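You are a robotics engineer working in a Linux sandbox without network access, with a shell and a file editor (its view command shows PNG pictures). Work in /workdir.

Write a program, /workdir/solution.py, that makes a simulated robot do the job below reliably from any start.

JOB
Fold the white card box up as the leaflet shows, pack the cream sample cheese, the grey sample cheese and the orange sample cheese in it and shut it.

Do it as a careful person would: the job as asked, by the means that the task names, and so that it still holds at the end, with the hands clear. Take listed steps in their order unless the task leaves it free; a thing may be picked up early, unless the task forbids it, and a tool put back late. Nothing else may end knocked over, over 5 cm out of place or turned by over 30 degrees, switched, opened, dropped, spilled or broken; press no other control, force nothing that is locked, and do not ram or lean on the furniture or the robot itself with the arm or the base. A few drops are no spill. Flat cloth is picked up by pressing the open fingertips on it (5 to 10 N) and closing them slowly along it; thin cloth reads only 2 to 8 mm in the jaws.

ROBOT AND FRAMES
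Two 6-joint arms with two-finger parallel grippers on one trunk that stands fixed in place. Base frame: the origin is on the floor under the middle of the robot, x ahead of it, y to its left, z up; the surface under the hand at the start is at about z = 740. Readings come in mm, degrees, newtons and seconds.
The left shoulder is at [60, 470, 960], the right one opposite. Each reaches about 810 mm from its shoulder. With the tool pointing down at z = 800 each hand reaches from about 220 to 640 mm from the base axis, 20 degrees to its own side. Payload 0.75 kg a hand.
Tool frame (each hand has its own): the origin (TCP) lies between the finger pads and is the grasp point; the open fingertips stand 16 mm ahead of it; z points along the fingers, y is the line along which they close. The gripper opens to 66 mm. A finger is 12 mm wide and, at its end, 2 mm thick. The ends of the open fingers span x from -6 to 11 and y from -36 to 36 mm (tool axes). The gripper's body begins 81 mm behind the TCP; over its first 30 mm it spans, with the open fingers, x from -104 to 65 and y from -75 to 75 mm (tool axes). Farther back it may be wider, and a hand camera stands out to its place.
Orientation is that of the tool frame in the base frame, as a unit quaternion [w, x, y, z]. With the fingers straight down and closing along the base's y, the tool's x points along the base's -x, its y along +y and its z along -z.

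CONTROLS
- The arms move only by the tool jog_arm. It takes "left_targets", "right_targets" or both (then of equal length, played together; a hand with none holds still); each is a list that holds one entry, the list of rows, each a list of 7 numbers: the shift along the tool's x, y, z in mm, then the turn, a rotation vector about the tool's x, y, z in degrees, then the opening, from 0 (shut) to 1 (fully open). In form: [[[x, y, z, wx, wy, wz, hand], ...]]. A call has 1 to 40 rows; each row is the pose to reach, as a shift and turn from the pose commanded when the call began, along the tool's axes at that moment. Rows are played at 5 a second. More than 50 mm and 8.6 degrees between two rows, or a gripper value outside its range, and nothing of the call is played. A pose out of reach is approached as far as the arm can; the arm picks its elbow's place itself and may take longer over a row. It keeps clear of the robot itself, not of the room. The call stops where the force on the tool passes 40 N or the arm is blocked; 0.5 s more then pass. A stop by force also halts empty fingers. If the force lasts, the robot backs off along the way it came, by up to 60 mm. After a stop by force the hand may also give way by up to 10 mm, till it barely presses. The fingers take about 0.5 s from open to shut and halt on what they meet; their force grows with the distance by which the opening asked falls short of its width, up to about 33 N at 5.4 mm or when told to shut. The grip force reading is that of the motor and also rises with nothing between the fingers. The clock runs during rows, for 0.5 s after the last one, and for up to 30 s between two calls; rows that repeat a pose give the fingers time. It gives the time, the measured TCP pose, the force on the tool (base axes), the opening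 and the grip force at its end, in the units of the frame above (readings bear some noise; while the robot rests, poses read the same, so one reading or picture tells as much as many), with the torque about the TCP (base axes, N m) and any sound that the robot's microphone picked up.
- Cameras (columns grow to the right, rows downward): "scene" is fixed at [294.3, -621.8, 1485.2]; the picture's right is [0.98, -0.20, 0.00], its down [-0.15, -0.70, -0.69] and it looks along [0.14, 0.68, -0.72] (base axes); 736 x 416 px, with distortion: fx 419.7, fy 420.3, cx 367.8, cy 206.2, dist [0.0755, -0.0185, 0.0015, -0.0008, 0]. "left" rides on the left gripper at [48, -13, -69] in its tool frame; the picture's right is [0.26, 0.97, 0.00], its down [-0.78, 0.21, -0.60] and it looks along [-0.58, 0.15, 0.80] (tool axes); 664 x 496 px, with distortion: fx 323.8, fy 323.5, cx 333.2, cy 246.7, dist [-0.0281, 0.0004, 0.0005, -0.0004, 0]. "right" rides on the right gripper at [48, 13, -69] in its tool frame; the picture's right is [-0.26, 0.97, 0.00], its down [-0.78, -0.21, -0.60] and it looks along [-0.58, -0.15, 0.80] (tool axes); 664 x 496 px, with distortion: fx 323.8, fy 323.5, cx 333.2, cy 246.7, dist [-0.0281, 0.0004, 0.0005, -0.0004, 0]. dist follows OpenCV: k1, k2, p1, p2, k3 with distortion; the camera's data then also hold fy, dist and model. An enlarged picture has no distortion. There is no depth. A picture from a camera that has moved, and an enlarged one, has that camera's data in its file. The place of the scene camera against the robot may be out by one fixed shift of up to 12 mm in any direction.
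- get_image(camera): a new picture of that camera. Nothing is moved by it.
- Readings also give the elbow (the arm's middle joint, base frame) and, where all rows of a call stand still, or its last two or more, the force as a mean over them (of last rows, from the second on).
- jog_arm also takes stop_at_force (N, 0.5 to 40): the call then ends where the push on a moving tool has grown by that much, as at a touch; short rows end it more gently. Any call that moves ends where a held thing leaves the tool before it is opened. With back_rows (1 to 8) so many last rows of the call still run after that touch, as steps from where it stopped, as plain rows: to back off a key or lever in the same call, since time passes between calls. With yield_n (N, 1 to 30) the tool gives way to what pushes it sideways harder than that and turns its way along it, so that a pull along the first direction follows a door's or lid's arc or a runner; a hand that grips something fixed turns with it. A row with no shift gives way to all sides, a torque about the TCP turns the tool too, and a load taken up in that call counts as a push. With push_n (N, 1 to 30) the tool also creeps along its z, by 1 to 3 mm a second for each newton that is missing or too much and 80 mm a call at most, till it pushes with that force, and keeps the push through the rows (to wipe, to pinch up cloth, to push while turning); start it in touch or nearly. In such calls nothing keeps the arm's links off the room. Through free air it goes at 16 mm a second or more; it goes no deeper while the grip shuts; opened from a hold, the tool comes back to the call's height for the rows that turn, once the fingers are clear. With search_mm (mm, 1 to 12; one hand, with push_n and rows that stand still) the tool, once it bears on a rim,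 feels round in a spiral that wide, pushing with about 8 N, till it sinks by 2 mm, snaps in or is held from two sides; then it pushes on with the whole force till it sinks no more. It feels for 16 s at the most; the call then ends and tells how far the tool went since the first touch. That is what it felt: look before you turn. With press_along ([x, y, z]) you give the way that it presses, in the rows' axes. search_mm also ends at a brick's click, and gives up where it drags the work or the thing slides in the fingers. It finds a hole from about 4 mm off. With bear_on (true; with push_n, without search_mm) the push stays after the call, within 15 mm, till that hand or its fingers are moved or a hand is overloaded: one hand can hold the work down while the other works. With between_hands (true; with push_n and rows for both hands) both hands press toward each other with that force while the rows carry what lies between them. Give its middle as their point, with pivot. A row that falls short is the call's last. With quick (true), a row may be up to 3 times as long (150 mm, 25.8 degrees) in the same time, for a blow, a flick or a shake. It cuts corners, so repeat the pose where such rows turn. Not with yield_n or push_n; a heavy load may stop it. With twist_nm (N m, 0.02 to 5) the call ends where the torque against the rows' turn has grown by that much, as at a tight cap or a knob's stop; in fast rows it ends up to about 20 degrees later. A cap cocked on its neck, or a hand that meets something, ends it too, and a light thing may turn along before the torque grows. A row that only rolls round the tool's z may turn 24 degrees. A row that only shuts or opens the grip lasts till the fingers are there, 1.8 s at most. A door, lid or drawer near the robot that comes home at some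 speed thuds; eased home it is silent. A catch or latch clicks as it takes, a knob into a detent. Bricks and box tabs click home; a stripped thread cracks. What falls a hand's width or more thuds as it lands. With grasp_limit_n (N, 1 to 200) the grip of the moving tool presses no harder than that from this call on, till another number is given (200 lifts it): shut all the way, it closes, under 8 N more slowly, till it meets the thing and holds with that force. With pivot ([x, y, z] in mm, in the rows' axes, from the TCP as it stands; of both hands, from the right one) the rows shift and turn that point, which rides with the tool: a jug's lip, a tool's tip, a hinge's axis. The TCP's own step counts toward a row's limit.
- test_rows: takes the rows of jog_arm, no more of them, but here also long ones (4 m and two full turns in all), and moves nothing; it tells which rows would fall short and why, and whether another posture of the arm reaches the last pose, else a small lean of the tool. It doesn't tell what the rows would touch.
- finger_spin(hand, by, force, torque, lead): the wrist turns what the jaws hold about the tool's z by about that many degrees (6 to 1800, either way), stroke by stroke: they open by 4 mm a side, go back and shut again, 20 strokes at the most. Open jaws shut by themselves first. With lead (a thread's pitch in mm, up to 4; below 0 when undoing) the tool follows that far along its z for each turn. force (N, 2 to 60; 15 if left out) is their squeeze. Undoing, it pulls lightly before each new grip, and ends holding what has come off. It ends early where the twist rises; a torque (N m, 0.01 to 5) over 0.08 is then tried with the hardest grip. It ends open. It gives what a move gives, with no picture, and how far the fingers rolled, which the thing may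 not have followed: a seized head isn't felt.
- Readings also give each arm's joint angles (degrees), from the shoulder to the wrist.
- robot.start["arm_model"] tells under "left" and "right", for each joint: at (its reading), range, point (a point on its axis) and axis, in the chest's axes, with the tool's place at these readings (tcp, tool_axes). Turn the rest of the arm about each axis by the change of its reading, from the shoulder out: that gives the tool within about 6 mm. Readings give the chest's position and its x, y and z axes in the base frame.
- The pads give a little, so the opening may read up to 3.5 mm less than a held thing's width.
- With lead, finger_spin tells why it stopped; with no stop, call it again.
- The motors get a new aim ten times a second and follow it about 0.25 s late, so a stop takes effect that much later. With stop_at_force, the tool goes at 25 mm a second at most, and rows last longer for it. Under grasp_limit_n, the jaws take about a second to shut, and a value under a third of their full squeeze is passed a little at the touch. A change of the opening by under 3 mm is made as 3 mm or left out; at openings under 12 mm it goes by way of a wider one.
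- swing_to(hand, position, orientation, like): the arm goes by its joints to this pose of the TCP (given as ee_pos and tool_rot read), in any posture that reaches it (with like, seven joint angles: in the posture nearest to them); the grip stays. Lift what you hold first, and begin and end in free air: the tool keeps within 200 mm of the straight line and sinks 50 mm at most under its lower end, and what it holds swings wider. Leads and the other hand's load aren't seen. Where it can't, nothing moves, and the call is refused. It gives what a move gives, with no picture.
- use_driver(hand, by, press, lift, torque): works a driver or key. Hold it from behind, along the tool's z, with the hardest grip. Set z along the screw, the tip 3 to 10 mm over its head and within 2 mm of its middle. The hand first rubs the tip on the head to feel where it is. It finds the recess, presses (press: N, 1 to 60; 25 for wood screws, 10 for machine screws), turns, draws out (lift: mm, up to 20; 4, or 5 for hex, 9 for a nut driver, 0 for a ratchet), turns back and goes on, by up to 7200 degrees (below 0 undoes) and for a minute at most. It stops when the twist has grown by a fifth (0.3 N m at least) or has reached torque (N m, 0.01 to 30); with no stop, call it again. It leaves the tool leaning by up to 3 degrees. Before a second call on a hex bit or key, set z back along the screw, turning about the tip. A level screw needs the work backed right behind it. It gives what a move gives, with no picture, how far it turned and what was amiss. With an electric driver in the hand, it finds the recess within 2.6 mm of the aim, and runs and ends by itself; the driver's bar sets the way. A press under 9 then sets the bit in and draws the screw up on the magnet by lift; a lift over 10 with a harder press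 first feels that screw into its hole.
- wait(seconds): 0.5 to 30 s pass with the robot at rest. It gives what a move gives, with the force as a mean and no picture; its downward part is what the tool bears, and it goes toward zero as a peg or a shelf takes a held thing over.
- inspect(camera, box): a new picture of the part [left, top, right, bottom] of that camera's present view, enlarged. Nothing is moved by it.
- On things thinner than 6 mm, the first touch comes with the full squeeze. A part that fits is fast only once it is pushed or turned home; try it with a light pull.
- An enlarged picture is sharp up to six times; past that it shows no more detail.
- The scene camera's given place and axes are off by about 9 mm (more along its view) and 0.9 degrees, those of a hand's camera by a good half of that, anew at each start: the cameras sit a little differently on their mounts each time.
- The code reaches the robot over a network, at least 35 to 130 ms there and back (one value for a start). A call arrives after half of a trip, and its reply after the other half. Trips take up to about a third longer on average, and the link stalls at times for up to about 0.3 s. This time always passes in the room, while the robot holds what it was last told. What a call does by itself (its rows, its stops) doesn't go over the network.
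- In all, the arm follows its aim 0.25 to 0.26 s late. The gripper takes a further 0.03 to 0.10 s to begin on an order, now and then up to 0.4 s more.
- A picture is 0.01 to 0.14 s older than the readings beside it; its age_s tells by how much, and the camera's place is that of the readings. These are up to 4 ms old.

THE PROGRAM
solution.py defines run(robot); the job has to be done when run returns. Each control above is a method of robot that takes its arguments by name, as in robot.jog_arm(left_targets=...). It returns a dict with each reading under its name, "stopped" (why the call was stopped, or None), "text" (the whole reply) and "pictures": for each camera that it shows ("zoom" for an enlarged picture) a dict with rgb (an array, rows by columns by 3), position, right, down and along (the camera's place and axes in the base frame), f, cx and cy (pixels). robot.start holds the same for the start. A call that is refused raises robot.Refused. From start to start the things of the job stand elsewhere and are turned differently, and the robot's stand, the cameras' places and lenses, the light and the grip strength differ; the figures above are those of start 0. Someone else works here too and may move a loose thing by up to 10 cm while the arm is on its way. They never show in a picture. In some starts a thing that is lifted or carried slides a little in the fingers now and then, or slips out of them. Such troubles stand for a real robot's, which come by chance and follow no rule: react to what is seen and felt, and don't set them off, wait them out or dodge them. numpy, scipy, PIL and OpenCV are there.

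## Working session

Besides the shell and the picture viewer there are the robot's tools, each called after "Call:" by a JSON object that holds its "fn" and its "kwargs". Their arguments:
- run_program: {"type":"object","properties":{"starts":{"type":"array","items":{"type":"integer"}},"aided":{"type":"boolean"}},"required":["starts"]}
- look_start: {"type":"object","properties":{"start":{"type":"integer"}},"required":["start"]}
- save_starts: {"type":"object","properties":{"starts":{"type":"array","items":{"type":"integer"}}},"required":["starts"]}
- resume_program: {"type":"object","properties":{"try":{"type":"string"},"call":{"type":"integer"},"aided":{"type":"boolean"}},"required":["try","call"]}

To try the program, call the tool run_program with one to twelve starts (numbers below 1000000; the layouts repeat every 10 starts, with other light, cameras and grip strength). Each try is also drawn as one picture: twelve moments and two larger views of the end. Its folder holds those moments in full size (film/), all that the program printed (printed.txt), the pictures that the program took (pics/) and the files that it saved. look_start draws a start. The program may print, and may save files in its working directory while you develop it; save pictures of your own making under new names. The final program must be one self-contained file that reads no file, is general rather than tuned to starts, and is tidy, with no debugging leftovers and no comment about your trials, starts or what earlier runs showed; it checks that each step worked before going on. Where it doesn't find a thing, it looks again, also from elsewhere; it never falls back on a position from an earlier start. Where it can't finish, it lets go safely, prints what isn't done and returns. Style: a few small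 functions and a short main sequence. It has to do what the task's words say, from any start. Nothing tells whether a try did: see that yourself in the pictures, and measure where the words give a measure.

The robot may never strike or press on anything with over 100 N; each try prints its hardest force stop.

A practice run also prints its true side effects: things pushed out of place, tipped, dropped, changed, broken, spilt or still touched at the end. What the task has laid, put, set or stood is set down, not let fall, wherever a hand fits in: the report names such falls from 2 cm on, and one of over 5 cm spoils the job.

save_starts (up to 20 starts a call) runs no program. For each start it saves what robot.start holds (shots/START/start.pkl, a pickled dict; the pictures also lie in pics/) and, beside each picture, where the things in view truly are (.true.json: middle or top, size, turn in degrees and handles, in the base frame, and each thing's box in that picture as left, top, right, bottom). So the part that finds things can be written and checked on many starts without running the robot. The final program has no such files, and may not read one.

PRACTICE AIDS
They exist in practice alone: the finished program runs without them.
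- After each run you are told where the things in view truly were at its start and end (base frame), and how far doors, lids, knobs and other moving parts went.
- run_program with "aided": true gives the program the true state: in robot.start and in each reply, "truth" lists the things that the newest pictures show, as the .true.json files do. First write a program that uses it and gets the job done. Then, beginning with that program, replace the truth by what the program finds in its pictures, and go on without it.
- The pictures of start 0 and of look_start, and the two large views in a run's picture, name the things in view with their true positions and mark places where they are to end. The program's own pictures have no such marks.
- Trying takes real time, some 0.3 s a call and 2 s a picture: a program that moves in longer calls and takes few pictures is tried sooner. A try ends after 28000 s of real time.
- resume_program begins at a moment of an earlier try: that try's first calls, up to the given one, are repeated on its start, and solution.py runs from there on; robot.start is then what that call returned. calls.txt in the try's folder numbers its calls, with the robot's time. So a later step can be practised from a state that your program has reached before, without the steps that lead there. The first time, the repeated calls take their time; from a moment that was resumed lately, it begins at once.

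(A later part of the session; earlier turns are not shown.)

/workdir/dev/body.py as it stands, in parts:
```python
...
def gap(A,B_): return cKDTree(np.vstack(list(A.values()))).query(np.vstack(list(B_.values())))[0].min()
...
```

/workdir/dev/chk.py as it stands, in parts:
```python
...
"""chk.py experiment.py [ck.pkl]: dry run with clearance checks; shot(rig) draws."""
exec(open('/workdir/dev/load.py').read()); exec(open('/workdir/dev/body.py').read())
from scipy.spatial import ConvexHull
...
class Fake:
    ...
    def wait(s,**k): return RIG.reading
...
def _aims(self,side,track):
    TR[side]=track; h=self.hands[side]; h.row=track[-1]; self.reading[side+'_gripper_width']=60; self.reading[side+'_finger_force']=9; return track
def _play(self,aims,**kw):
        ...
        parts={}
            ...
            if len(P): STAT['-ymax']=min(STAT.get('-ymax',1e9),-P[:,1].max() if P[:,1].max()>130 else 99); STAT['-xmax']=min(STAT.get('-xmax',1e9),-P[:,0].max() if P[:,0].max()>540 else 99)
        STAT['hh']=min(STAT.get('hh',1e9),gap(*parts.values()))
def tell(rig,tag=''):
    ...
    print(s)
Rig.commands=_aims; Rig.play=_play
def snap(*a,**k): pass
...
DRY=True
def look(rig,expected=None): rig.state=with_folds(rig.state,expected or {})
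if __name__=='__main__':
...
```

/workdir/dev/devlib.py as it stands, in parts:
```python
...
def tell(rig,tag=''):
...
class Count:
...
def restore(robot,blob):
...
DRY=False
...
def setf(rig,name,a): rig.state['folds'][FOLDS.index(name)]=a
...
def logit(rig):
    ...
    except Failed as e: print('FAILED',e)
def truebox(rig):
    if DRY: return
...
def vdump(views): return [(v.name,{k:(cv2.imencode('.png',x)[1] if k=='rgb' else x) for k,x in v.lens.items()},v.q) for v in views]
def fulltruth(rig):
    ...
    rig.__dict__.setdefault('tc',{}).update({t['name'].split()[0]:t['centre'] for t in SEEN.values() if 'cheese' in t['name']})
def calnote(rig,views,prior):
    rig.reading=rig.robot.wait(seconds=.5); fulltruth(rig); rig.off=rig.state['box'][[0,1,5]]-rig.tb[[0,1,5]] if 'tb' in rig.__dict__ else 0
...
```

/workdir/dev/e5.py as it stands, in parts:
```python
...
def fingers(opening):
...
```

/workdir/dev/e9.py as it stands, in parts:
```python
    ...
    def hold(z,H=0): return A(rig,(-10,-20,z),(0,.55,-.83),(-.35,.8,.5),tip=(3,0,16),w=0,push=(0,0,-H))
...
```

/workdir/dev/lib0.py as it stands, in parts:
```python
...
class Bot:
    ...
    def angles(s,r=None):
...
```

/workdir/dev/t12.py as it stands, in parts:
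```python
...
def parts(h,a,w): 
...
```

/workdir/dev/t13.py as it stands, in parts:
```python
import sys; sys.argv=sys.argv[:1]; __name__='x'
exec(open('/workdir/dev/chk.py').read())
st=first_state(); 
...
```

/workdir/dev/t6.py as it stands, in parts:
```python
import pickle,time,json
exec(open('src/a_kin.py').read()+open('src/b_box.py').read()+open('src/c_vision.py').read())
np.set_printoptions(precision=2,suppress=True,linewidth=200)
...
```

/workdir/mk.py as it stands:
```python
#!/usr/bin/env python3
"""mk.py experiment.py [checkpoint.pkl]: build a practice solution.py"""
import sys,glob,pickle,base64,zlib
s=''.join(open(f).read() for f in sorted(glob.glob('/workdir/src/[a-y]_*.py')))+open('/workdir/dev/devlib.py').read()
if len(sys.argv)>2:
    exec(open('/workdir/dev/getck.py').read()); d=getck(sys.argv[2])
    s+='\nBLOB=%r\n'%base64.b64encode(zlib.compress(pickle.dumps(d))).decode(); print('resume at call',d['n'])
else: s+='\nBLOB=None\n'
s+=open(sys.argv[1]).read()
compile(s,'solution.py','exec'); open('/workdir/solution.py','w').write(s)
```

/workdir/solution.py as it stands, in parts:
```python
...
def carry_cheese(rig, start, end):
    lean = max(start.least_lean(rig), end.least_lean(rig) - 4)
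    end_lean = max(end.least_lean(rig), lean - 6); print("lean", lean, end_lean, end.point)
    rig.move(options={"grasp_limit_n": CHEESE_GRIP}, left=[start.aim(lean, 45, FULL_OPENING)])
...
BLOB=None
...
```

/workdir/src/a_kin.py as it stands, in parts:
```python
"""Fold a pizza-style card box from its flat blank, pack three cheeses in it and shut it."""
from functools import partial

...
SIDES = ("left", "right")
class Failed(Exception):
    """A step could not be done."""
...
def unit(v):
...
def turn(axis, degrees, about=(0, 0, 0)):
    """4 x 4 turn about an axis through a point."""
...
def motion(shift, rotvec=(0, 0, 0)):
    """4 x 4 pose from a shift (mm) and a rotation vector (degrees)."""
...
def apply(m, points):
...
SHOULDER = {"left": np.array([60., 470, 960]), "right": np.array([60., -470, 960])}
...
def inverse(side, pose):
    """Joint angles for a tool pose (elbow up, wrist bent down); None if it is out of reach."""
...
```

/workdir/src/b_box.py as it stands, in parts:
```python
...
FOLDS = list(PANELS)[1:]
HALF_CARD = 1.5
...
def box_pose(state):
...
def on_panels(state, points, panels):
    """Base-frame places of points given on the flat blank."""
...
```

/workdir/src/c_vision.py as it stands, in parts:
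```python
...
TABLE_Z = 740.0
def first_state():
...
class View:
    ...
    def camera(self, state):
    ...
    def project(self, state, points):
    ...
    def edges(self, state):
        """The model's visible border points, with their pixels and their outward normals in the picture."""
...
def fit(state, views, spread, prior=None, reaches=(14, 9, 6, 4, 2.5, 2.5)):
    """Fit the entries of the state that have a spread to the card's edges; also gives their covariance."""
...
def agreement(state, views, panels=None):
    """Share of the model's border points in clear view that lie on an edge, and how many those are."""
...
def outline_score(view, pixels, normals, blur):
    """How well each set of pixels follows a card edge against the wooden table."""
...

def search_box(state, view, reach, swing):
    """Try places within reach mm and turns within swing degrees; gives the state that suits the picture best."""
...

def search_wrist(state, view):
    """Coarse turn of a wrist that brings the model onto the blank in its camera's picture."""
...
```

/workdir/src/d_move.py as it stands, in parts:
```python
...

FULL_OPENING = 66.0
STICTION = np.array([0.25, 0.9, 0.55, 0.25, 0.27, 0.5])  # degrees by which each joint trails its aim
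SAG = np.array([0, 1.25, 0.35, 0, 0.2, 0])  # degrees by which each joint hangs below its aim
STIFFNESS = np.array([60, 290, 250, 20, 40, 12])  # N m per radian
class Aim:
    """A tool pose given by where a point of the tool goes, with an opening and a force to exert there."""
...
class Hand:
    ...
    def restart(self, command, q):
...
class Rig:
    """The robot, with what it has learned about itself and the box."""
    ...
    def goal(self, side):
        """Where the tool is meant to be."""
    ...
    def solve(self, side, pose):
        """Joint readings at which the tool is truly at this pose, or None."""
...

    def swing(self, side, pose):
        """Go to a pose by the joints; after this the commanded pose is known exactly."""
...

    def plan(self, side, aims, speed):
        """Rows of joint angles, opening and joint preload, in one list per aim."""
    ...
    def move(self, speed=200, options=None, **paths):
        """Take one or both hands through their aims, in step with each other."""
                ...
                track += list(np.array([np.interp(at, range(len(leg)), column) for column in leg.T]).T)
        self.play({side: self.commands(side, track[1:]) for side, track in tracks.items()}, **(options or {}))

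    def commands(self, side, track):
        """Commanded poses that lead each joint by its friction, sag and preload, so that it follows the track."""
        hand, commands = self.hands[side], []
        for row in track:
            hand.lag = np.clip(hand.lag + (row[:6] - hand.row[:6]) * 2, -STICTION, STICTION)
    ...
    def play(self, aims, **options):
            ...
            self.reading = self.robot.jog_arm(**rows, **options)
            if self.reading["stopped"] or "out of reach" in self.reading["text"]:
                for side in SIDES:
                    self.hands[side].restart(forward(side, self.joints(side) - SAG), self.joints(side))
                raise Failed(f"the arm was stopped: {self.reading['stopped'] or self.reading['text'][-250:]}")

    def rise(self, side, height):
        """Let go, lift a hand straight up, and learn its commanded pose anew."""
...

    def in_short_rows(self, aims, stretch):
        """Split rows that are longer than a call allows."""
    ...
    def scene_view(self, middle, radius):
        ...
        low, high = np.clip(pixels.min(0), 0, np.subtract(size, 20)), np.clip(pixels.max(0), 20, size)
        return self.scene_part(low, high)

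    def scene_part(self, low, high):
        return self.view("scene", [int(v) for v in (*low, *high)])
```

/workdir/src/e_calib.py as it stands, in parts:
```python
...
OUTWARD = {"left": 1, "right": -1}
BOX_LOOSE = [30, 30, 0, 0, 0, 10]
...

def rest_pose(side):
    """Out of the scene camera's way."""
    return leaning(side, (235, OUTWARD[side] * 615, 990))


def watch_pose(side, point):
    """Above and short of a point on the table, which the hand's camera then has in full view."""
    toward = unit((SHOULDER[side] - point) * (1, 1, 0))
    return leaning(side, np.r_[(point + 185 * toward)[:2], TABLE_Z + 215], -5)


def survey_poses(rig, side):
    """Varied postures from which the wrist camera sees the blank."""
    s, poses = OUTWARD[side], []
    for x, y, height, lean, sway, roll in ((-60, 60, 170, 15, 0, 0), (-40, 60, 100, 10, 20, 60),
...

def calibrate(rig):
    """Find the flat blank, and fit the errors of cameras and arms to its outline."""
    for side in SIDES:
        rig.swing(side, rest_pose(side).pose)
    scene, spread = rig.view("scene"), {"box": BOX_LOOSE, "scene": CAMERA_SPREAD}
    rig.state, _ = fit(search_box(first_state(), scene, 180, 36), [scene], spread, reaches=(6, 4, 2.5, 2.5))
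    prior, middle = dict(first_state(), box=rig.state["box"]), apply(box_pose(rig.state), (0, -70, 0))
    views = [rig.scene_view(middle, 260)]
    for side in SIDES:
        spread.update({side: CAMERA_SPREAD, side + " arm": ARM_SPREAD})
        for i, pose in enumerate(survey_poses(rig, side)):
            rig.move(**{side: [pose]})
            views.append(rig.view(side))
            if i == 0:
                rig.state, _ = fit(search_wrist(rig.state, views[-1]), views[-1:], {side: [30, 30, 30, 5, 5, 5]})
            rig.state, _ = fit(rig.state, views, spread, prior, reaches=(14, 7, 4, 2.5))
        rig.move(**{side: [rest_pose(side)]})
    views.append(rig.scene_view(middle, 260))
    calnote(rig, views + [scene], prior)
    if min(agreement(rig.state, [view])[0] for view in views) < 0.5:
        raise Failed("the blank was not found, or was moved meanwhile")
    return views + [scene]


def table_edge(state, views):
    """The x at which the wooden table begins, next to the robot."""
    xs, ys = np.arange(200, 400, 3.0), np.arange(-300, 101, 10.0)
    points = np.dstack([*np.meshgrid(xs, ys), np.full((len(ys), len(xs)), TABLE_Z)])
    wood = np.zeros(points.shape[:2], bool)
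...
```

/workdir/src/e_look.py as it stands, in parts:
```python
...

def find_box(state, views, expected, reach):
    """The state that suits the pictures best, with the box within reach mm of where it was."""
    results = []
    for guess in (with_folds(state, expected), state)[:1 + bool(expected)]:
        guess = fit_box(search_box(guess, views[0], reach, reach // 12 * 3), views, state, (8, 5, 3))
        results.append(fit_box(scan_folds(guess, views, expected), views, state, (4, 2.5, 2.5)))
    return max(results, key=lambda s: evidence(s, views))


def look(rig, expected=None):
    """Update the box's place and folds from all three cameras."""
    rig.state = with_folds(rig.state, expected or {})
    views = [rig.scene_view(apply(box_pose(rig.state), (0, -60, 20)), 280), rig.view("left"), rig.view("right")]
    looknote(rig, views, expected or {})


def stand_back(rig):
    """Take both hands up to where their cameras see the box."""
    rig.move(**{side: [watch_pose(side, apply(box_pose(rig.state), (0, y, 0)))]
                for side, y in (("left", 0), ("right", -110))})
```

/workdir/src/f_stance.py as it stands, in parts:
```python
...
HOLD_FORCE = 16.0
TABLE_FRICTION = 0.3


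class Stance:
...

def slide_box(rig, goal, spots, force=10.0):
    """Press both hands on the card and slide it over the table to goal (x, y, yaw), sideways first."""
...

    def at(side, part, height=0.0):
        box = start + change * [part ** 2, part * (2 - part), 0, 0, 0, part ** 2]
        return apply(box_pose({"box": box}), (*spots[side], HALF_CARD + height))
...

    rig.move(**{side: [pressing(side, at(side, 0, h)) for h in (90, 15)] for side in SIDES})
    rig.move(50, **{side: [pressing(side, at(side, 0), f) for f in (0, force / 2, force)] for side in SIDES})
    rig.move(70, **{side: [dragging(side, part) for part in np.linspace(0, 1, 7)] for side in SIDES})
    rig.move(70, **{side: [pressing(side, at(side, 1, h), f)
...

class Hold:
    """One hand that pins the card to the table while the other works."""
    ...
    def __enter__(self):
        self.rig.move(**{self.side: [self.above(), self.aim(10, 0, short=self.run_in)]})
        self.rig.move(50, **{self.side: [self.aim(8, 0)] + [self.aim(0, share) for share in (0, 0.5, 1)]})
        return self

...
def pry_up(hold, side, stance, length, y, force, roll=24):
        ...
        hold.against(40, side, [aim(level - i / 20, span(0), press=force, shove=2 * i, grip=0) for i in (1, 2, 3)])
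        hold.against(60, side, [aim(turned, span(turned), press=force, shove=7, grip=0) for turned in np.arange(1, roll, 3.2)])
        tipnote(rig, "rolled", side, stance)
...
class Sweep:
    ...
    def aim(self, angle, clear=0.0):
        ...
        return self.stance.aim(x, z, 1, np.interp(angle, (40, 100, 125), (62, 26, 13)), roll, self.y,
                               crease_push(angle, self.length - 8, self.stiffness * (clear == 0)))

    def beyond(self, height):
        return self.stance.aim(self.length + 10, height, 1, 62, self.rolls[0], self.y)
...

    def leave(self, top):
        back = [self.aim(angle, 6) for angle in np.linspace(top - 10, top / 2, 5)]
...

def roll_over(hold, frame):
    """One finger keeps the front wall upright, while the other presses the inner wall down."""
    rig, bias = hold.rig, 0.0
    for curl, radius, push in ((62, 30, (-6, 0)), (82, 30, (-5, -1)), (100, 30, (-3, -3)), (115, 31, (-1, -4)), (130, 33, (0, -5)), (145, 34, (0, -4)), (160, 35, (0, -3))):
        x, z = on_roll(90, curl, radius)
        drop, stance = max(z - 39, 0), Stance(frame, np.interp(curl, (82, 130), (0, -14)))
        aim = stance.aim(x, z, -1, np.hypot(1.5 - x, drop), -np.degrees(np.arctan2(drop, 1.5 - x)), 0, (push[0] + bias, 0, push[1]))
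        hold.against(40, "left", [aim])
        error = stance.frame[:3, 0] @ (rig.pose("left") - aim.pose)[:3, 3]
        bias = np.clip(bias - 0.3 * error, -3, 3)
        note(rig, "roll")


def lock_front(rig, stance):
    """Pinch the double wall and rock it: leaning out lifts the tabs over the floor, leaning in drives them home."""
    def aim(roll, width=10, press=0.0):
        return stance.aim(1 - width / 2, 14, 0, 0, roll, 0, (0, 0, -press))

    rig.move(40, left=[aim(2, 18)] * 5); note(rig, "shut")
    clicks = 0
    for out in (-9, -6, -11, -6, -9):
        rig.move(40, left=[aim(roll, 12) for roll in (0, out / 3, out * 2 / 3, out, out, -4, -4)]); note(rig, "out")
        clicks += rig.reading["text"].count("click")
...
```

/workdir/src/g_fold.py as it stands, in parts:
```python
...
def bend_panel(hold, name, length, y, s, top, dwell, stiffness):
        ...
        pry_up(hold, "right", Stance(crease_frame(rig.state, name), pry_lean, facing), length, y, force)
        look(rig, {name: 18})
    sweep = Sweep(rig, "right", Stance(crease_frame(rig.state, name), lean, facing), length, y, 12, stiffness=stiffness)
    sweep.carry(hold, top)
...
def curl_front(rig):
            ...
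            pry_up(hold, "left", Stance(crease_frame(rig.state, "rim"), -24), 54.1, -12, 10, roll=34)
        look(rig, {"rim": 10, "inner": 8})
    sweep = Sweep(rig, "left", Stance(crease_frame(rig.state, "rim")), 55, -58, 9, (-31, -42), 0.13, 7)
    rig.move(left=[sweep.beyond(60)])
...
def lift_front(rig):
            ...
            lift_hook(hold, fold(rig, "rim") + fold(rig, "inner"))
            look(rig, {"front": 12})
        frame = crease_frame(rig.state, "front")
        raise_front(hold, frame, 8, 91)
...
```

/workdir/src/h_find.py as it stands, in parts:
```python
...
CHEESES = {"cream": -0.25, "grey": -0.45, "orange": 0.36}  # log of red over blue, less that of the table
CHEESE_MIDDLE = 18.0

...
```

```bash
cd /workdir; rm -rf old/src_ctx7; cp -r src old/src_ctx7; python3 - <<'E'
import re,glob
def sub(p,a,b,n=1):
    s=open(p).read(); assert a in s,(p,a); open(p,'w').write(s.replace(a,b) if n==0 else s.replace(a,b,n))
def cut(p,a,b,new):
    s=open(p).read(); i=s.index(a); j=s.index(b,i) if b else len(s); open(p,'w').write(s[:i]+new+s[j:])
# strip the practice notes
for p in glob.glob('src/*.py'):
    s=open(p).read()
    s=re.sub(r'; (note|tipnote|snap)\((?:[^()]|\([^()]*\))*\)','',s)
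    s=re.sub(r'\n *(note|tipnote|calnote)\(.*\)(?=\n)','',s)
    s=s.replace('; print("lean", lean, end_lean, end.point)','')
    open(p,'w').write(s)
sub('src/a_kin.py','from functools import partial','from contextlib import contextmanager, suppress\nfrom functools import partial')
# vision
cut('src/c_vision.py','def search_box','def search_wrist','''def search_box(state, views, reach, swing):
    """Try places within reach mm and turns within swing degrees; gives the state that suits the pictures best."""
    steps = np.arange(-reach, reach + 1, 6.0)
    shifts = np.array([(x, y, 0) for x in steps for y in steps])
    best = (-1, None)
    for yaw in np.arange(-swing, swing + 1, 3):
        trial, score = dict(state, box=state["box"] + [0, 0, 0, 0, 0, yaw]), 0
        for view in views:
            points, panels, _, normals = (a[::5] for a in view.edges(trial))
            pixels = view.project(trial, on_panels(trial, points, panels) + shifts[:, None])
            blur = 2.5 * view.lens["f"] / np.linalg.norm(view.pose[:3, 3] - state["box"][:3])
            score += outline_score(view, pixels, normals, np.clip(blur, 1.5, 5))
        if score.max() > best[0]:
            best = (score.max(), dict(trial, box=trial["box"] + np.r_[shifts[score.argmax()], 0, 0, 0]))
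    return best[1]


''')
# moving
cut('src/d_move.py','    def swing','    def plan','''    def swing(self, side, q):
        """Go to a posture by the joints; after this the commanded pose is known exactly."""
        pose = forward(side, q)
        x, y, z, w = Rotation.from_matrix(pose[:3, :3]).as_quat()
        self.reading = self.robot.swing_to(hand=side, position=pose[:3, 3].tolist(), orientation=[w, x, y, z],
                                           like=np.insert(q, 2, 0).tolist())
        self.hands[side].restart(pose, q)

''')
sub('src/d_move.py','''**(options or {}))
''','''**(options or {}))
        for side in paths:
            free = self.goal(side)[2, 3] > TABLE_Z + 70 and not self.hands[side].row[7:].any()
            if free and np.linalg.norm((self.pose(side) - self.goal(side))[:3, 3]) > 24:
                raise Failed(f"the {side} hand is off its course")
''')
sub('src/d_move.py','''            if self.reading["stopped"] or "out of reach" in self.reading["text"]:
''','''            strain = max(np.linalg.norm(self.reading[side + "_ft_force"]) for side in SIDES)
            if self.reading["stopped"] or "out of reach" in self.reading["text"] or strain > OVERLOAD:
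''')
sub('src/d_move.py','''{self.reading['stopped'] or self.reading['text'][-250:]}")''','''{self.reading['stopped'] or 'too hard or too far'}")''')
sub('src/d_move.py','FULL_OPENING = 66.0\n','FULL_OPENING = 66.0\nOVERLOAD = 38.5\n')
cut('src/d_move.py','    def rise','    def in_short','''    def rise(self, side):
        """Let go, lift a hand straight up, and learn its commanded pose anew."""
        now, opening = self.pose(side), min(self.reading[side + "_gripper_width"] + 8, FULL_OPENING)
        homeward = unit(SHOULDER[side] - now[:3, 3])
        lifts = [motion(h * Z + (h > 70) * 20 * homeward) @ now for h in (0, 0, 0, 30, 60, 120)]
        track = [np.r_[q, opening, np.zeros(6)] for q in (self.solve(side, pose) for pose in lifts) if q is not None]
        if track and now[2, 3] < TABLE_Z + 200:
            self.play({side: self.commands(side, track)})
        self.swing(side, self.hands[side].row[:6] - SAG)

''')
cut('src/d_move.py','        return self.scene_part(low','','''        return self.view("scene", [int(v) for v in (*low, *high)])
''')
# calibration
cut('src/e_calib.py','def rest_pose','def survey_poses','''def rest_pose(side):
    """Out of the scene camera's way."""
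    return leaning(side, (235, OUTWARD[side] * 615, 990))


def watch_pose(side, point, height=260):
    """Above and short of a point on the table, which the hand's camera then sees past the open fingers."""
    toward = unit((SHOULDER[side] - point) * (1, 1, 0))
    aim = leaning(side, np.r_[(point + 175 * toward)[:2], TABLE_Z + height], 14)
    aim.opening = FULL_OPENING
    return aim


''')
cut('src/e_calib.py','def calibrate','def table_edge','''def calibrate(rig):
    """Find the flat blank and fit the errors of cameras and arms to its outline; gives the pictures used."""
    def check(views):
        if min(agreement(rig.state, [view])[0] for view in views) < 0.5:
            raise Failed("the blank was not found, or was moved meanwhile")

    rig.state = first_state()
    for side in SIDES:
        rig.swing(side, inverse(side, rest_pose(side).pose))
    scene, spread = rig.view("scene"), {"box": BOX_LOOSE, "scene": CAMERA_SPREAD}
    rig.state, _ = fit(search_box(rig.state, [scene], 180, 45), [scene], spread, reaches=(6, 4, 2.5, 2.5))
    prior, middle = dict(first_state(), box=rig.state["box"]), apply(box_pose(rig.state), (0, -70, 0))
    views = [rig.scene_view(middle, 260)]
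    for side in SIDES:
        spread.update({side: CAMERA_SPREAD, side + " arm": ARM_SPREAD})
        for i, pose in enumerate(survey_poses(rig, side)):
            rig.move(**{side: [pose]})
            views.append(rig.view(side))
            if i == 0:
                rig.state, _ = fit(search_wrist(rig.state, views[-1]), views[-1:], {side: [30, 30, 30, 5, 5, 5]})
            rig.state, _ = fit(rig.state, views, spread, prior, reaches=(14, 7, 4, 2.5))
            check(views)
        rig.move(**{side: [rest_pose(side)]})
    check([rig.scene_view(middle, 260)])
    return views + [scene]


''')
cut('src/e_look.py','def find_box','','''def find_box(state, views, expected, reach):
    """The state that suits the pictures best, with the box within reach mm of where it was."""
    results = []
    for guess in (with_folds(state, expected), state)[:1 + bool(expected)]:
        guess = fit_box(search_box(guess, views, reach, reach // 12 * 3), views, state, (8, 5, 3))
        results.append(fit_box(scan_folds(guess, views, expected), views, state, (4, 2.5, 2.5)))
    return max(results, key=lambda s: evidence(s, views))


def update_box(rig, views, expected):
    """Fit the box's place and folds, searching ever wider; tells whether the pictures bear the fit out."""
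    results = []
    for reach in (0, 36, 132):
        results.append(find_box(rig.state, views, expected, reach))
        if agreement(results[-1], views)[0] > 0.78:
            break
    best = max(results, key=lambda s: evidence(s, views))
    share, count = agreement(best, views)
    if share > 0.58 and count > 60:
        rig.state = dict(rig.state, box=best["box"], folds=best["folds"])
    return share > 0.58 and count > 60


def box_view(rig, radius=300):
    return rig.scene_view(apply(box_pose(rig.state), (0, -60, 20)), radius)


def glance(rig):
    """Look from where the hands are, and make sure that the box is still where they are aimed."""
    before = rig.state["box"]
    update_box(rig, [box_view(rig), rig.view("left"), rig.view("right")], {})
    if np.any(abs(rig.state["box"] - before) > (10, 10, 1, 1, 1, 6)):
        raise Failed("the box has moved")


def survey(rig, expected=None):
    """Stand back and find the box and its folds, above all those of the panels that were just worked on."""
    in_the_way = "left" if rig.robot.start["pictures"]["scene"]["position"][1] > 0 else "right"
    for aside, height, radius in ((0, 260, 300), (60, 330, 420), (-60, 330, 420)):
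        rig.move(**{side: [watch_pose(side, apply(box_pose(rig.state), (aside, y, 0)), height)]
                    for side, y in (("left", 40), ("right", -120))})
        views = [rig.view(side) for side in SIDES]
        rig.move(**{in_the_way: [rest_pose(in_the_way)]})
        if update_box(rig, [box_view(rig, radius)] + views, expected or {}):
            return
    raise Failed("the box is not to be seen")
''')
# stances
p='src/f_stance.py'
sub(p,'def slide_box(rig, goal, spots, force=10.0):','def slide_box(rig, goal, spots, force=10.0):')
sub(p,'''    def at(side, part, height=0.0):
        box = start + change *''','''    def at(side, part, height=0.0):
        box = start + SLIDE_SLIP * change *''')
sub(p,'TABLE_FRICTION = 0.3\n','TABLE_FRICTION = 0.3\nSLIDE_SLIP = 1.12  # the fingers go this much farther than the card that they slide\n')
sub(p,'''for h in (90, 15)] for side in SIDES})
''','''for h in (90, 15)] for side in SIDES})
    glance(rig)
''')
sub(p,'''class Hold:''','''def drag_box(rig, goal):
    """Take the box by its locked front wall and draw it over the table to goal (x, y, yaw)."""
    def aim(box, height, opening):
        return Stance(crease_frame(dict(rig.state, box=box), "front"), -18).aim(-3.5, height, 0, opening)

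    start = rig.state["box"]
    end = np.r_[goal[:2], start[2:5], goal[2]]
    rig.move(options={"grasp_limit_n": 12}, left=[aim(start, height, 28) for height in (130, 68)])
    glance(rig)
    rig.move(60, left=[aim(start, 30, 28)] + [aim(start, 30, 0)] * 6)
    rig.move(60, left=[aim(start + (end - start) * part, 30, 0) for part in np.linspace(0, 1, 6)])
    rig.move(80, left=[aim(end, height, 26) for height in (30, 30, 30, 70, 130)])
    rig.state["box"] = end


class Hold:''')
sub(p,'''self.aim(10, 0, short=self.run_in)]})
        self.rig.move(50''','''self.aim(10, 0, short=self.run_in)]})
        glance(self.rig)
        self.rig.move(50''')
sub(p,'''        hold.against(60, side, [aim(turned, span(turned), press=force, shove=7, grip=0) for turned in np.arange(1, roll, 3.2)])''',
'''        hold.against(60, side, [aim(turned, span(turned), press=force, shove=np.interp(turned, (12, 30), (7, 3)), grip=0)
                                for turned in np.arange(1, roll, 3.2)])''')
sub(p,'''                               crease_push(angle, self.length - 8, self.stiffness * (clear == 0)))
''','''                               crease_push(angle, self.length - 8, self.stiffness * (clear == 0)))
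''')
cut(p,'    def beyond','    def leave','''    def beyond(self, height, short=10.0, press=0.0):
        return self.stance.aim(self.length + short, height, 1, 62, self.rolls[0], self.y, (0, 0, -press))

    def carry(self, hold, top):
        self.rig.move(options={"grasp_limit_n": 200}, **{self.side: [self.beyond(60), self.beyond(20)]})
        self.rig.move(50, **{self.side: [self.beyond(1), self.beyond(1, press=2), self.beyond(1, -2, 2)]})
        hold.against(70, self.side, [self.aim(angle) for angle in np.linspace(self.start, top, 2 + top // 11)])

''')
cut(p,'def roll_over','def lock_front','''def roll_over(hold, frame):
    """One finger keeps the front wall upright, while the other presses the inner wall down past the ears."""
    rig, bias, height = hold.rig, 0.0, 0.0
    for curl, radius, inward, down in ((62, 30, 3.5, 0), (82, 30, 2.5, 2), (100, 30, 1, 3), (115, 31, 0, 4),
                                       (130, 33, 0, 5), (145, 34, 0, 4), (160, 35, 0, 3)):
        x, z = on_roll(87, curl, radius)
        stance = Stance(frame, np.interp(curl, (82, 130), (0, -14)))
        for _ in range(5):
            drop = max(z - 39, min(height, z + 12) - 39, 0)
            aim = stance.aim(x, z, -1, np.hypot(3 - x, drop), -np.degrees(np.arctan2(drop, 3 - x)), 0,
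                             (bias - inward, 0, -down))
            hold.against(40, "left", [aim])
            reached, _, height = apply(np.linalg.inv(frame) @ rig.pose("left"), aim.tip)
            blocked = curl >= 115 and height > 46
            bias = np.clip(bias - 0.3 * (reached - x) + 1.5 * blocked, -3, 4)
            if not blocked:
                break
        else:
            raise Failed("the inner wall is stuck on the ears")


''')
p='src/g_fold.py'
sub(p,'        look(rig, {name: 18})\n','        rig.state = with_folds(rig.state, {name: 18})\n        glance(rig)\n')
sub(p,'        look(rig, {"rim": 10, "inner": 8})\n','        rig.state = with_folds(rig.state, {"rim": 10, "inner": 8})\n        glance(rig)\n')
sub(p,'            look(rig, {"front": 12})\n','            rig.state = with_folds(rig.state, {"front": 12})\n            glance(rig)\n')
E
cat > src/h_pack.py <<'E'


def find_cheese(rig, name, near=()):
    """Look for a cheese with the left hand's camera from one place after another, then with the scene camera."""
    for x, y in (*near, (400, 250), (590, 250), (520, 80), (330, 90), (520, 400)):
        rig.move(left=[watch_pose("left", np.array([x, y, TABLE_Z]))])
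        place, score = spot_cheese(rig.state, rig.view("left"), name, (x, y), 180)
        if score > SURE_CHEESE:
            return place
    rig.move(**{side: [rest_pose(side)] for side in SIDES})
    place, score = spot_cheese(rig.state, rig.scene_view(np.array([500, 130, TABLE_Z]), 330), name, (500, 130), 300)
    if score < SURE_CHEESE:
        raise Failed(f"the {name} cheese is not to be seen")
    return place


# ---------------------------------------------------------------- packing the cheeses

CHEESE_GRIP = 4.0
PLACES = dict(zip(CHEESES, ((-31, -28, 0), (31, -28, 0), (0, 26, -85))))  # x, y, hand's heading, in the box frame


class Stand:
    """Where a cheese stands, and from which heading the left hand takes it there."""

    def __init__(self, point, heading=None):
        away = point - SHOULDER["left"]
        self.point, self.heading = point, np.degrees(np.arctan2(away[1], away[0])) if heading is None else heading

    def aim(self, lean, height=0.0, opening=None, back=0.0):
        axes = (turn(Z, self.heading) @ turn(Y, -lean))[:3, :3]
        return Aim(self.point + (20 + height) * Z, -axes[:, 2], axes[:, 1], (2.5, 0, 9 + back), opening)

    def least_lean(self, rig):
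        spare = motion(10 * unit((self.point - SHOULDER["left"]) * (1, 1, 0)))
        for lean in range(6, 61, 2):
            if all(rig.solve("left", spare @ self.aim(lean, height).pose) is not None for height in (0, 70)):
                return lean
        raise Failed("a cheese is out of reach")


def reach_cheese(rig, name, place, least_lean):
    """Bring the open fingers just over a cheese, until two looks agree on its place; gives stand and lean."""
    for _ in range(6):
        stand = Stand(place)
        lean = max(stand.least_lean(rig), least_lean)
        rig.move(options={"grasp_limit_n": CHEESE_GRIP}, left=[stand.aim(lean, 15, FULL_OPENING, 35 + lean / 2)])
        seen, score = spot_cheese(rig.state, rig.view("left"), name, place, 108)
        if score < SURE_CHEESE:
            rig.move(left=[stand.aim(lean, 70, FULL_OPENING, 35)])
            seen = find_cheese(rig, name, [place[:2]])
        elif np.linalg.norm(seen - place) < 4:
            return Stand(seen), lean
        place = seen
    raise Failed(f"the {name} cheese does not stay in its place")


def check_grip(rig):
    if not 42 < rig.reading["left_gripper_width"] < 58:
        raise Failed("no cheese is in the fingers")


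def carry_cheese(rig, name, place, end):
    """Take a cheese gently by its rind and set it down at another stand."""
    start, lean = reach_cheese(rig, name, place, end.least_lean(rig) - 4)
    end_lean = max(end.least_lean(rig), lean - 6)
    rig.move(80, left=[start.aim(lean, 0, None, 25)] + [start.aim(lean)] * 2 + [start.aim(lean, 0, 0)] * 8)
    check_grip(rig)
    rig.move(120, left=[start.aim(lean, 66), end.aim(end_lean, 63)])
    check_grip(rig)
    rig.move(60, left=[end.aim(end_lean, height) for height in (8, 2, 0)])
    rig.move(80, left=[end.aim(end_lean, 0, 58)] * 3)
    rig.move(80, left=[end.aim(end_lean, 70, 58)])


def place_in_box(rig, name):
    x, y, heading = PLACES[name]
    return Stand(apply(box_pose(rig.state), (x, y, HALF_CARD)), rig.state["box"][5] + heading)


def is_packed(rig, name):
    """Whether the left hand's camera, looking into the box, sees this cheese at its place."""
    point = place_in_box(rig, name).point
    place, score = spot_cheese(rig.state, rig.view("left"), name, point, 12)
    return score > 0.4 and np.linalg.norm(place - point) < 14
E
sed -i 's/^CHEESE_MIDDLE = 18.0/CHEESE_MIDDLE = 18.0\nSURE_CHEESE = 0.56/' src/h_find.py
cat > src/i_shut.py <<'E'


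# ---------------------------------------------------------------- shutting the lid

AJAR = 151  # degrees by which the lid has turned in all while its flap is folded in


def on_lid(angle, radius):
    """Place in the back crease's frame of a fingertip on the lid, which has turned so far in all."""
    return np.add(on_arc(min(angle, 90), 49), on_arc(angle, radius, HALF_CARD + 1))


def before_front(front, clear=0.0, height=41.0, push=0.0):
    return front.aim(2.5 + clear, height, -1, 8, -52, 0, (-push, 0, 0))


def behind_lid(back, angle, forward, down):
    """One finger on the lid and one behind the back wall."""
    return back.span(on_lid(angle, 52), (2.5, 40), (-forward, -down))


def felt_lid_angle(rig, back):
    """How far the lid has turned, by where the finger on it has got to."""
    tip = back.aim(0, 0, -1, rig.reading["right_gripper_width"]).tip
    x, _, z = apply(np.linalg.inv(back.frame) @ rig.pose("right"), tip)
    return np.degrees(np.arctan2(z - 49, x)) % 360 + 2


def lower_lid(rig, back, front):
    """Push the lid over from behind, while the left hand keeps the box from sliding."""
    rig.move(options={"grasp_limit_n": 200}, left=[before_front(front, 40, 120), before_front(front, 14)],
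             right=[back.aim(x, z, -1, 8, -70) for x, z in ((240, 170), (230, 75), (160, 65))])
    glance(rig)
    pushes = []
    for angle, radius, roll, opening, force in (
            (32, 135, -70, 8, 0), (50, 115, -66, 8, 0.4), (70, 88, -60, 8, 0.9), (90, 62, -54, 24, 1.5),
            (105, 48, -46, 48, 3), (120, 47, -38, 66, 3.5), (135, 48, -32, 66, 3.5), (AJAR - 2, 50, -30, 66, 3)):
        push = -force * np.sin(np.radians(angle)), 0, force * np.cos(np.radians(angle))
        pushes.append(back.aim(*on_lid(angle, radius), -1, opening, roll, 0, push))
    rig.move(70, left=[before_front(front, push=0.6 * np.hypot(*aim.push[:2])) for aim in pushes], right=pushes)
    rig.move(30, left=[before_front(front, push=4)] * 3, right=[behind_lid(back, AJAR, 5, 2)] * 3)


def tuck_flap(rig, back, front):
    """With the right hand behind the box, fold the flap in with the left and draw it down behind the front wall."""
    def tucking(upper, short=0.0, push=0.0):
        return front.span(upper, (2.5 + short, 40 + min(short, 25) * 0.6), (-push, 0))

    def against_flap(bent):
        x, z = on_lid(lid, 153) + on_arc(lid + bent, 29, HALF_CARD + 1)
        return -163 - x, z

    rig.move(80, left=[before_front(front, 5), before_front(front, 45), tucking((45, 105), 60)],
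             right=[behind_lid(back, AJAR, 0, 1.5)] * 3)
    lid, flap = np.clip(felt_lid_angle(rig, back), 148, 160), min(fold(rig, "flap"), 55)
    rig.move(80, left=[tucking(np.add(against_flap(flap - 22), (dx, 0)), 30 + dx) for dx in (25, 0)])
    rig.move(30, left=[tucking(against_flap(bent), short, push) for bent, short, push in
                       ((flap, 22, 0), (72, 13, 1.5), (86, 5, 3), (lid - 55, 0, 5), (lid - 52, 0, 7))],
             right=[behind_lid(back, AJAR, forward, 1) for forward in (0, 1, 3, 5, 7)])
    rig.move(30, left=[tucking((x, z), 0, 7) for x, z in ((-15, 78), (-15, 68), (-14, 58))],
             right=[behind_lid(back, angle, 7, down) for angle, down in ((158, 2), (164, 2.5), (169, 3))])
    rig.move(40, left=[tucking((-13 + short, 57 + min(short, 22)), short, push)
                       for short, push in ((0, 6), (4, 3), (10, 0), (30, 0))],
             right=[behind_lid(back, angle, forward, down)
                    for angle, forward, down in ((170, 5, 6), (172, 2, 8), (175, 0, 10), (179, 0, 11))])


def shut_lid(rig):
    back, front = Stance(crease_frame(rig.state, "back"), 0, -1), Stance(crease_frame(rig.state, "front"))
    lower_lid(rig, back, front)
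    tuck_flap(rig, back, front)
    rig.robot.wait(seconds=10)
    rig.move(60, right=[behind_lid(back, 179, 0, 3), back.span((-48, 62), (8, 46)), back.span((-30, 130), (26, 114))],
             left=[before_front(front, clear, height) for clear, height in ((35, 60), (40, 80), (50, 140))])
E
cat > src/y_main.py <<'E'


# ---------------------------------------------------------------- the job

TRIES = 4
WORK_YAW = 3.0

# Where the box lies for a step (its y), and how it is brought there.
FLAT = (-75, partial(slide_box, spots={"left": (0, 50), "right": (0, -200)}))
HOOKED = (-75, partial(slide_box, spots={"left": (0, -25), "right": (0, -230)}))
LOCKED = (35, drag_box)

# What to do, where, and for each panel its least, usual and largest angle afterwards.
FOLDING = (
    *((partial(raise_side, s=s), FLAT, {("side", s): (76, 87, 105)}) for s in (1, -1)),
    *((partial(turn_back_ear, s=s), FLAT, {("back ear", s): (75, 90, 115)}) for s in (-1, 1)),
    *((partial(turn_front_ear, s=s), FLAT, {("front ear", s): (68, 82, 110)}) for s in (-1, 1)),
    (curl_front, FLAT, {"rim": (30, 60, 100), "inner": (-10, 14, 60)}),
    (lift_front, HOOKED, {"front": (28, 48, 95)}),
    (close_front, HOOKED, {"front": (83, 89, 97), "rim": (60, 90, 120), "inner": (65, 89, 120)}),
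    *((partial(bend_wing, s=s), LOCKED, {("wing", s): (83, 92, 115)}) for s in (1, -1)),
    (bend_flap, LOCKED, {"flap": (35, 55, 85)}),
    (raise_back, LOCKED, {"back": (22, 40, 95)}),
)
SHUTTING = (shut_lid, LOCKED, {"back": (80, 88, 97), "lid": (85, 93, 102), "flap": (70, 87, 130)})


def let_go(rig):
    """Open both hands and lift them clear of the table."""
    for side in SIDES:
        for _ in range(3):
            with suppress(Failed, rig.robot.Refused):
                rig.rise(side)
                break


@contextmanager
def one_try(rig):
    """Whatever goes wrong in here ends with the hands clear, ready for another try."""
    try:
        yield
    except (Failed, rig.robot.Refused) as why:
        print("Hitch:", why)
        let_go(rig)


def find_blank(rig):
    for _ in range(TRIES):
        with one_try(rig):
            views = calibrate(rig)
            rig.work_x = np.clip(table_edge(rig.state, views) + 66, 400, 408)
            return
    raise Failed("the flat box was not found")


def place_box(rig, y, bring, slack=1.0):
    """Bring the box to where both hands can work on it, unless it is there."""
    for _ in range(4):
        x_now, y_now, yaw = rig.state["box"][[0, 1, 5]]
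        if max(abs(x_now - rig.work_x) / 11, abs(y_now - y) / 14, abs(yaw - WORK_YAW + 1) / 6.5) < slack:
            return
        bring(rig, (rig.work_x, y, WORK_YAW))
        survey(rig)


def fold_step(rig, action, place, angles):
    for attempt in range(TRIES):
        with one_try(rig):
            place_box(rig, *place, 0.7 if attempt else 1)
            action(rig)
        survey(rig, {name: usual for name, (_, usual, _) in angles.items()})
        if all(least <= fold(rig, name) <= largest for name, (least, _, largest) in angles.items()):
            return
    raise Failed(f"these panels are not folded: {list(angles)}")


def pack_cheese(rig, name):
    for _ in range(TRIES):
        with one_try(rig):
            place_box(rig, *LOCKED, 2)
            carry_cheese(rig, name, find_cheese(rig, name), place_in_box(rig, name))
        survey(rig)
        if is_packed(rig, name):
            return
    raise Failed(f"the {name} cheese is not in the box")


def run(robot):
    rig = Rig(robot)
    to_do = ["folding the box", *(f"packing the {name} cheese" for name in CHEESES), "shutting the box"]
    try:
        find_blank(rig)
        for step in FOLDING:
            fold_step(rig, *step)
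        to_do.pop(0)
        for name in CHEESES:
            pack_cheese(rig, name)
            to_do.pop(0)
        fold_step(rig, *SHUTTING)
        print("The box is folded, packed and shut.")
    except (Failed, robot.Refused) as why:
        let_go(rig)
        print(f"Not done: {', '.join(to_do)} ({why}).")
E
grep -n "note\|snap\|look(" src/*.py
```

```text
(no output)
```

```bash
cd /workdir; df -h . | tail -1; du -sh runs; cat > dev/ed.py <<'E'
import re,glob
def sub(p,a,b,n=1):
    p='/workdir/'+p; s=open(p).read(); assert a in s,(p,a); open(p,'w').write(s.replace(a,b) if n==0 else s.replace(a,b,n))
def cut(p,a,b,new):
    p='/workdir/'+p; s=open(p).read(); i=s.index(a); j=s.index(b,i) if b else len(s); open(p,'w').write(s[:i]+new+s[j:]); return s[i:j]
E
python3 - <<'E'
exec(open('/workdir/dev/ed.py').read())
t=cut('src/y_main.py','def let_go','def find_blank','')
open('/workdir/src/d_move.py','a').write('\n\n'+t.rstrip()+'\n')
cut('src/e_look.py','def survey','','''def survey(rig, expected=None):
    """Stand back and find the box and its folds, above all those of the panels just worked on; gives the views."""
    in_the_way = "left" if rig.robot.start["pictures"]["scene"]["position"][1] > 0 else "right"
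    for aside, height, radius in ((0, 260, 300), (0, 300, 420), (60, 330, 420), (-60, 330, 420)):
        with one_try(rig):
            rig.move(**{side: [watch_pose(side, apply(box_pose(rig.state), (aside, y, 0)), height)]
                        for side, y in (("left", 40), ("right", -120))})
            views = [rig.view(side) for side in SIDES]
            rig.move(**{in_the_way: [rest_pose(in_the_way)]})
            views.insert(0, box_view(rig, radius))
            if update_box(rig, views, expected or {}):
                return views
    raise Failed("the box is not to be seen")
''')
p='src/h_pack.py'
sub(p,'''def reach_cheese(''','''def place_in_box(rig, name):
    x, y, heading = PLACES[name]
    return Stand(apply(box_pose(rig.state), (x, y, HALF_CARD)), rig.state["box"][5] + heading)


def stand_at(rig, name, place):
    """How to take a cheese at this place: in the box, with the fingers clear of the walls and the packed ones."""
    def room(heading):
        fingers = inside + np.outer((1, -1), turn(Z, heading)[:2, 1] * 38)
        packed = [PLACES[other][:2] for other in list(PLACES)[:list(PLACES).index(name)]]
        return min([62 - abs(fingers).max()] + [np.linalg.norm(fingers - p, axis=1).min() - 32 for p in packed])

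    inside = apply(np.linalg.inv(box_pose(rig.state)), place)[:2]
    if abs(inside).max() > 75:
        return Stand(place)
    return Stand(place, rig.state["box"][5] + max(range(-105, 16, 15), key=room))


def reach_cheese(''')
sub(p,'stand = Stand(place)\n','stand = stand_at(rig, name, place)\n')
sub(p,'return Stand(seen), lean','return Stand(seen, stand.heading), lean')
i=open('/workdir/'+p).read().rindex('def place_in_box'); s=open('/workdir/'+p).read()[:i]
open('/workdir/'+p,'w').write(s+'''def is_packed(rig, name, views):
    """Whether a picture of the box shows this cheese at its place."""
    point = place_in_box(rig, name).point
    return any(spot_cheese(rig.state, view, name, point, 6)[1] > 0.45 for view in views)


def make_room(rig):
    """Set aside any cheese that stands where the left hand has to work."""
    places = {name: find_cheese(rig, name) for name in CHEESES}
    spots = [np.array([x, y, TABLE_Z]) for x in range(370, 561, 10) for y in (250, 280, 310)]
    for name, place in places.items():
        if place[0] < 570 and place[1] < 205:
            places[name] = max(spots, key=lambda p: min(np.linalg.norm(p - q) for q in places.values()))
            carry_cheese(rig, name, place, Stand(places[name]))
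''')
p='src/y_main.py'
sub(p,'''        survey(rig)
        if is_packed(rig, name):''','''        if is_packed(rig, name, survey(rig)):''')
sub(p,'''def find_blank(rig):
    for _ in range(TRIES):
        with one_try(rig):
            views = calibrate(rig)
            rig.work_x = np.clip(table_edge(rig.state, views) + 66, 400, 408)
            return
    raise Failed("the flat box was not found")
''','''def find_blank(rig):
    views = calibrate(rig)
    rig.work_x = np.clip(table_edge(rig.state, views) + 66, 400, 408)


def keep_trying(rig, action, trouble):
    for _ in range(TRIES):
        with one_try(rig):
            return action(rig)
    raise Failed(trouble)
''')
sub(p,'''        find_blank(rig)
        for step''','''        keep_trying(rig, find_blank, "the flat box was not found")
        keep_trying(rig, make_room, "the cheeses were not found, or are in the way")
        survey(rig)
        for step''')
p='dev/devlib.py'
cut(p,'def run(robot)','def truebox','''_run0=run
def run(robot):
    rig=restore(robot,BLOB) if BLOB else Rig(Count(robot))
    if 'main' not in globals():
        global Rig_
        Rig_=Rig; globals()['Rig']=lambda r:rig
        try: return _run0(robot)
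        finally: globals()['Rig']=Rig_
    try: main(rig)
    except Failed as e: print('FAILED',e)
''')
cut(p,'def calnote','','''OVERRIDE=False
_cal0,_upd0,_step0,_pack0,_spot0=calibrate,update_box,fold_step,pack_cheese,spot_cheese
def calibrate(rig):
    views=_cal0(rig); rig.reading=rig.robot.wait(seconds=.5); fulltruth(rig); rig.off=rig.state['box'][[0,1,5]]-rig.tb[[0,1,5]] if 'tb' in rig.__dict__ else 0
    print('cal off',np.round(rig.off,1),'agree %.2f'%min(agreement(rig.state,[v])[0] for v in views),'edge',table_edge(rig.state,views)); return views
def update_box(rig,views,expected):
    before=rig.state; ok=_upd0(rig,views,expected); fulltruth(rig); aided='tb' in rig.__dict__ and bool(SEEN)
    tb=rig.tb[[0,1,5]]+rig.off if aided else rig.state['box'][[0,1,5]]
    pickle.dump((vdump(views),before,expected,tb,dict(rig.tf) if aided else dict(zip(FOLDS,rig.state['folds'])),rig.tc,rig.state),open(f'look_{rig.robot.n:03d}.pkl','wb'))
    e=rig.state['box'][[0,1,5]]-tb; bad={n:rig.tf[n] for n,a in zip(FOLDS,rig.state['folds']) if aided and n in rig.tf and abs(a-rig.tf[n])>13 and (n in expected or n not in('rim','inner'))}
    if not ok or abs(e).max()>4 or set(bad)&set(expected): print(f'  [{rig.robot.n}] LOOK',ok,e.round(),'%.2f %d'%agreement(rig.state,views),' '.join(f'{short(n)}:{fold(rig,n):.0f}/{a:.0f}' for n,a in bad.items()))
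    if aided and OVERRIDE:
        rig.state=with_folds(rig.state,bad); ok=True
        if abs(e).max()>4: rig.state['box']=rig.state['box'].copy(); rig.state['box'][[0,1,5]]=tb
    if not DRY: logit(rig)
    return ok
def fold_step(rig,action,place,angles):
    try: _step0(rig,action,place,angles)
    finally: print(f"[{rig.robot.n}] {','.join(f'{v:.0f}' for v in rig.state['box'][[0,1,5]])}",*(f'{short(n)}={fold(rig,n):.0f}'+(f'/{rig.tf[n]:.0f}' if n in rig.__dict__.get('tf',{}) else '') for n in angles),end='; ')
def pack_cheese(rig,name):
    _pack0(rig,name); print(f'[{rig.robot.n}] {name}',*([apply(np.linalg.inv(box_pose(rig.state)),rig.tc[name]).round()] if name in rig.__dict__.get('tc',{}) else []),end='; ')
''')
sub('dev/chk.py','def look(rig,expected=None): rig.state=with_folds(rig.state,expected or {})','''def update_box(rig,views,expected): rig.state=with_folds(rig.state,expected); return True
Rig.view=Rig.scene_view=lambda *a:None
def spot_cheese(st,v,name,mid,reach): return np.r_[mid[:2],740.],1
def felt_lid_angle(*a): return LIDA
LIDA=154
def let_go(rig): pass''')
E
cat > dev/t25.py <<'E'
def main(rig):
    rig.work_x=400; rig.state['box'][[0,1,5]]=440,-20,8; tell(rig,'start')
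    for step in FOLDING[:7]: _step0(rig,*step); tell(rig,str(list(step[2]))[:14])
    for f in (0,48):
        setf(rig,'front',f); rig.state['box'][[0,1,5]]=420,-60,-6; place_box(rig,*HOOKED); tell(rig,'hooked')
    setf(rig,'front',0)
    for step in FOLDING[7:]: _step0(rig,*step); tell(rig,str(list(step[2]))[:14])
    for n,p in zip(CHEESES,((682,186),(295,308),(400,250))):
        find_cheese(rig,n,[p]); tell(rig,'find'); carry_cheese(rig,n,np.r_[p,740.],place_in_box(rig,n)); survey(rig); tell(rig,n)
    for p in ((400, 250), (590, 250), (520, 80), (330, 90), (520, 400),(295,308),(260,380)): find_cheese(rig,n,[p]); tell(rig,str(p))
    _step0(rig,*SHUTTING); tell(rig,'shut')
E
python3 dev/chk.py dev/t25.py 23:40
```

```text
/dev/vda        252G  2.3G   79G   3% /
756M	runs
start        t=72 
Hitch: the left hand is off its course
Hitch: the left hand is off its course
Hitch: the left hand is off its course
Hitch: the left hand is off its course
Hitch: the left hand is off its course
FAILED the box is not to be seen
```

```bash
cd /workdir; echo 'Rig.pose=Rig.goal' > /tmp/x; sed -i 's/^Rig.commands=_aims; Rig.play=_play/Rig.commands=_aims; Rig.play=_play; Rig.pose=Rig.goal/' dev/chk.py; sed -i "s/self.reading\[side+'_gripper_width'\]=60/self.reading[side+'_gripper_width']=50/" dev/chk.py; python3 dev/chk.py dev/t25.py 23:40
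```

```text
start        t=72 
[('side', 1)] t=127 rq4=19 rq5=28 -xmax=-575
[('side', -1)] t=165 rstand=21 rq4=25 rq5=20
[('back ear',  t=193 
[('back ear',  t=222 -xmax=-555
[('front ear', t=247 lstand=16 lq4=21
[('front ear', t=271 
['rim', 'inner t=314 hh=19 -ymax=-177 lq1=24
hooked       t=329 lq4=22 rq4=18
hooked       t=344 lq4=22 rq4=18
['front']    t=378 hh=26 -ymax=-181 ltable=22 lq4=24
['front', 'rim t=433 -ymax=-152 lq4=30 lq1=27
[('wing', 1)] t=489 lq5=23 lq1=27 -ymax=-133 -xmax=-573 rq4=24
[('wing', -1)] t=527 lq5=23 lq1=27 hh=18 rq4=17
['flap']     t=563 lq5=23 lq1=27 hh=11
['back']     t=593 
find         t=595 
cream        t=617 lq1=26 -ymax=-253 -xmax=-704
find         t=618 
grey         t=639 lq4=22 lq1=27 -ymax=-358
find         t=641 
orange       t=660 -ymax=-301
(400, 250)   t=662 
(590, 250)   t=663 
(520, 80)    t=665 
(330, 90)    t=666 
(520, 400)   t=668 
(295, 308)   t=670 
FAILED the left hand cannot reach [ 100.  452. 1016.]
```

```bash
cd /workdir; python3 - <<'E'
exec(open('/workdir/dev/ed.py').read())
sub('src/e_calib.py','''    toward = unit((SHOULDER[side] - point) * (1, 1, 0))
    aim = leaning(side, np.r_[(point + 175 * toward)[:2], TABLE_Z + height], 14)
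''','''    toward = (SHOULDER[side] - point)[:2]
    short = min(175, np.linalg.norm(toward) - 150)
    aim = leaning(side, np.r_[point[:2] + short * unit(toward), TABLE_Z + height], short / 5 - 21)
''')
sub('dev/chk.py',"        STAT['hh']=min(STAT.get('hh',1e9),gap(*parts.values()))","""        g=gap(*parts.values()); STAT['hh']=min(STAT.get('hh',1e9),g)
        if g<20 and os.environ.get('HH'):
            import traceback; print('  hh %.0f'%g,i,n,[f.name+':'+str(f.lineno) for f in traceback.extract_stack()[-4:-2]])""")
E
HH=1 python3 dev/chk.py dev/t25.py 23:40 | grep -B0 "hh\|shut\|FAIL\|260" | head -30
```

```text
  hh 19 2 6 ['pry_up:868', 'against:846']
['rim', 'inner t=314 hh=19 -ymax=-177 lq1=24
--
['front']    t=378 hh=26 -ymax=-181 ltable=22 lq4=24
--
  hh 19 1 8 ['pry_up:864', 'against:846']
  hh 18 2 8 ['pry_up:864', 'against:846']
  hh 18 3 8 ['pry_up:864', 'against:846']
  hh 18 4 8 ['pry_up:864', 'against:846']
  hh 18 5 8 ['pry_up:864', 'against:846']
  hh 18 6 8 ['pry_up:864', 'against:846']
  hh 18 7 8 ['pry_up:864', 'against:846']
  hh 18 0 5 ['pry_up:868', 'against:846']
  hh 18 1 5 ['pry_up:868', 'against:846']
  hh 18 2 5 ['pry_up:868', 'against:846']
[('wing', -1)] t=527 lq5=23 lq1=27 hh=18 rq4=17
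  hh 18 6 8 ['pry_up:864', 'against:846']
  hh 18 7 8 ['pry_up:864', 'against:846']
  hh 18 0 5 ['pry_up:868', 'against:846']
  hh 19 1 5 ['pry_up:868', 'against:846']
  hh 11 2 5 ['pry_up:868', 'against:846']
['flap']     t=563 lq5=23 lq1=27 hh=11
--
(260, 380)   t=671 
shut         t=700 ltable=25 rtable=20 -ymax=-296
```

```bash
cd /workdir; echo 'OVERRIDE=True' > dev/f2.py; ./mk.py dev/f2.py; python3 -m pyflakes solution.py 2>/dev/null | head
```

```text
(no output)
```

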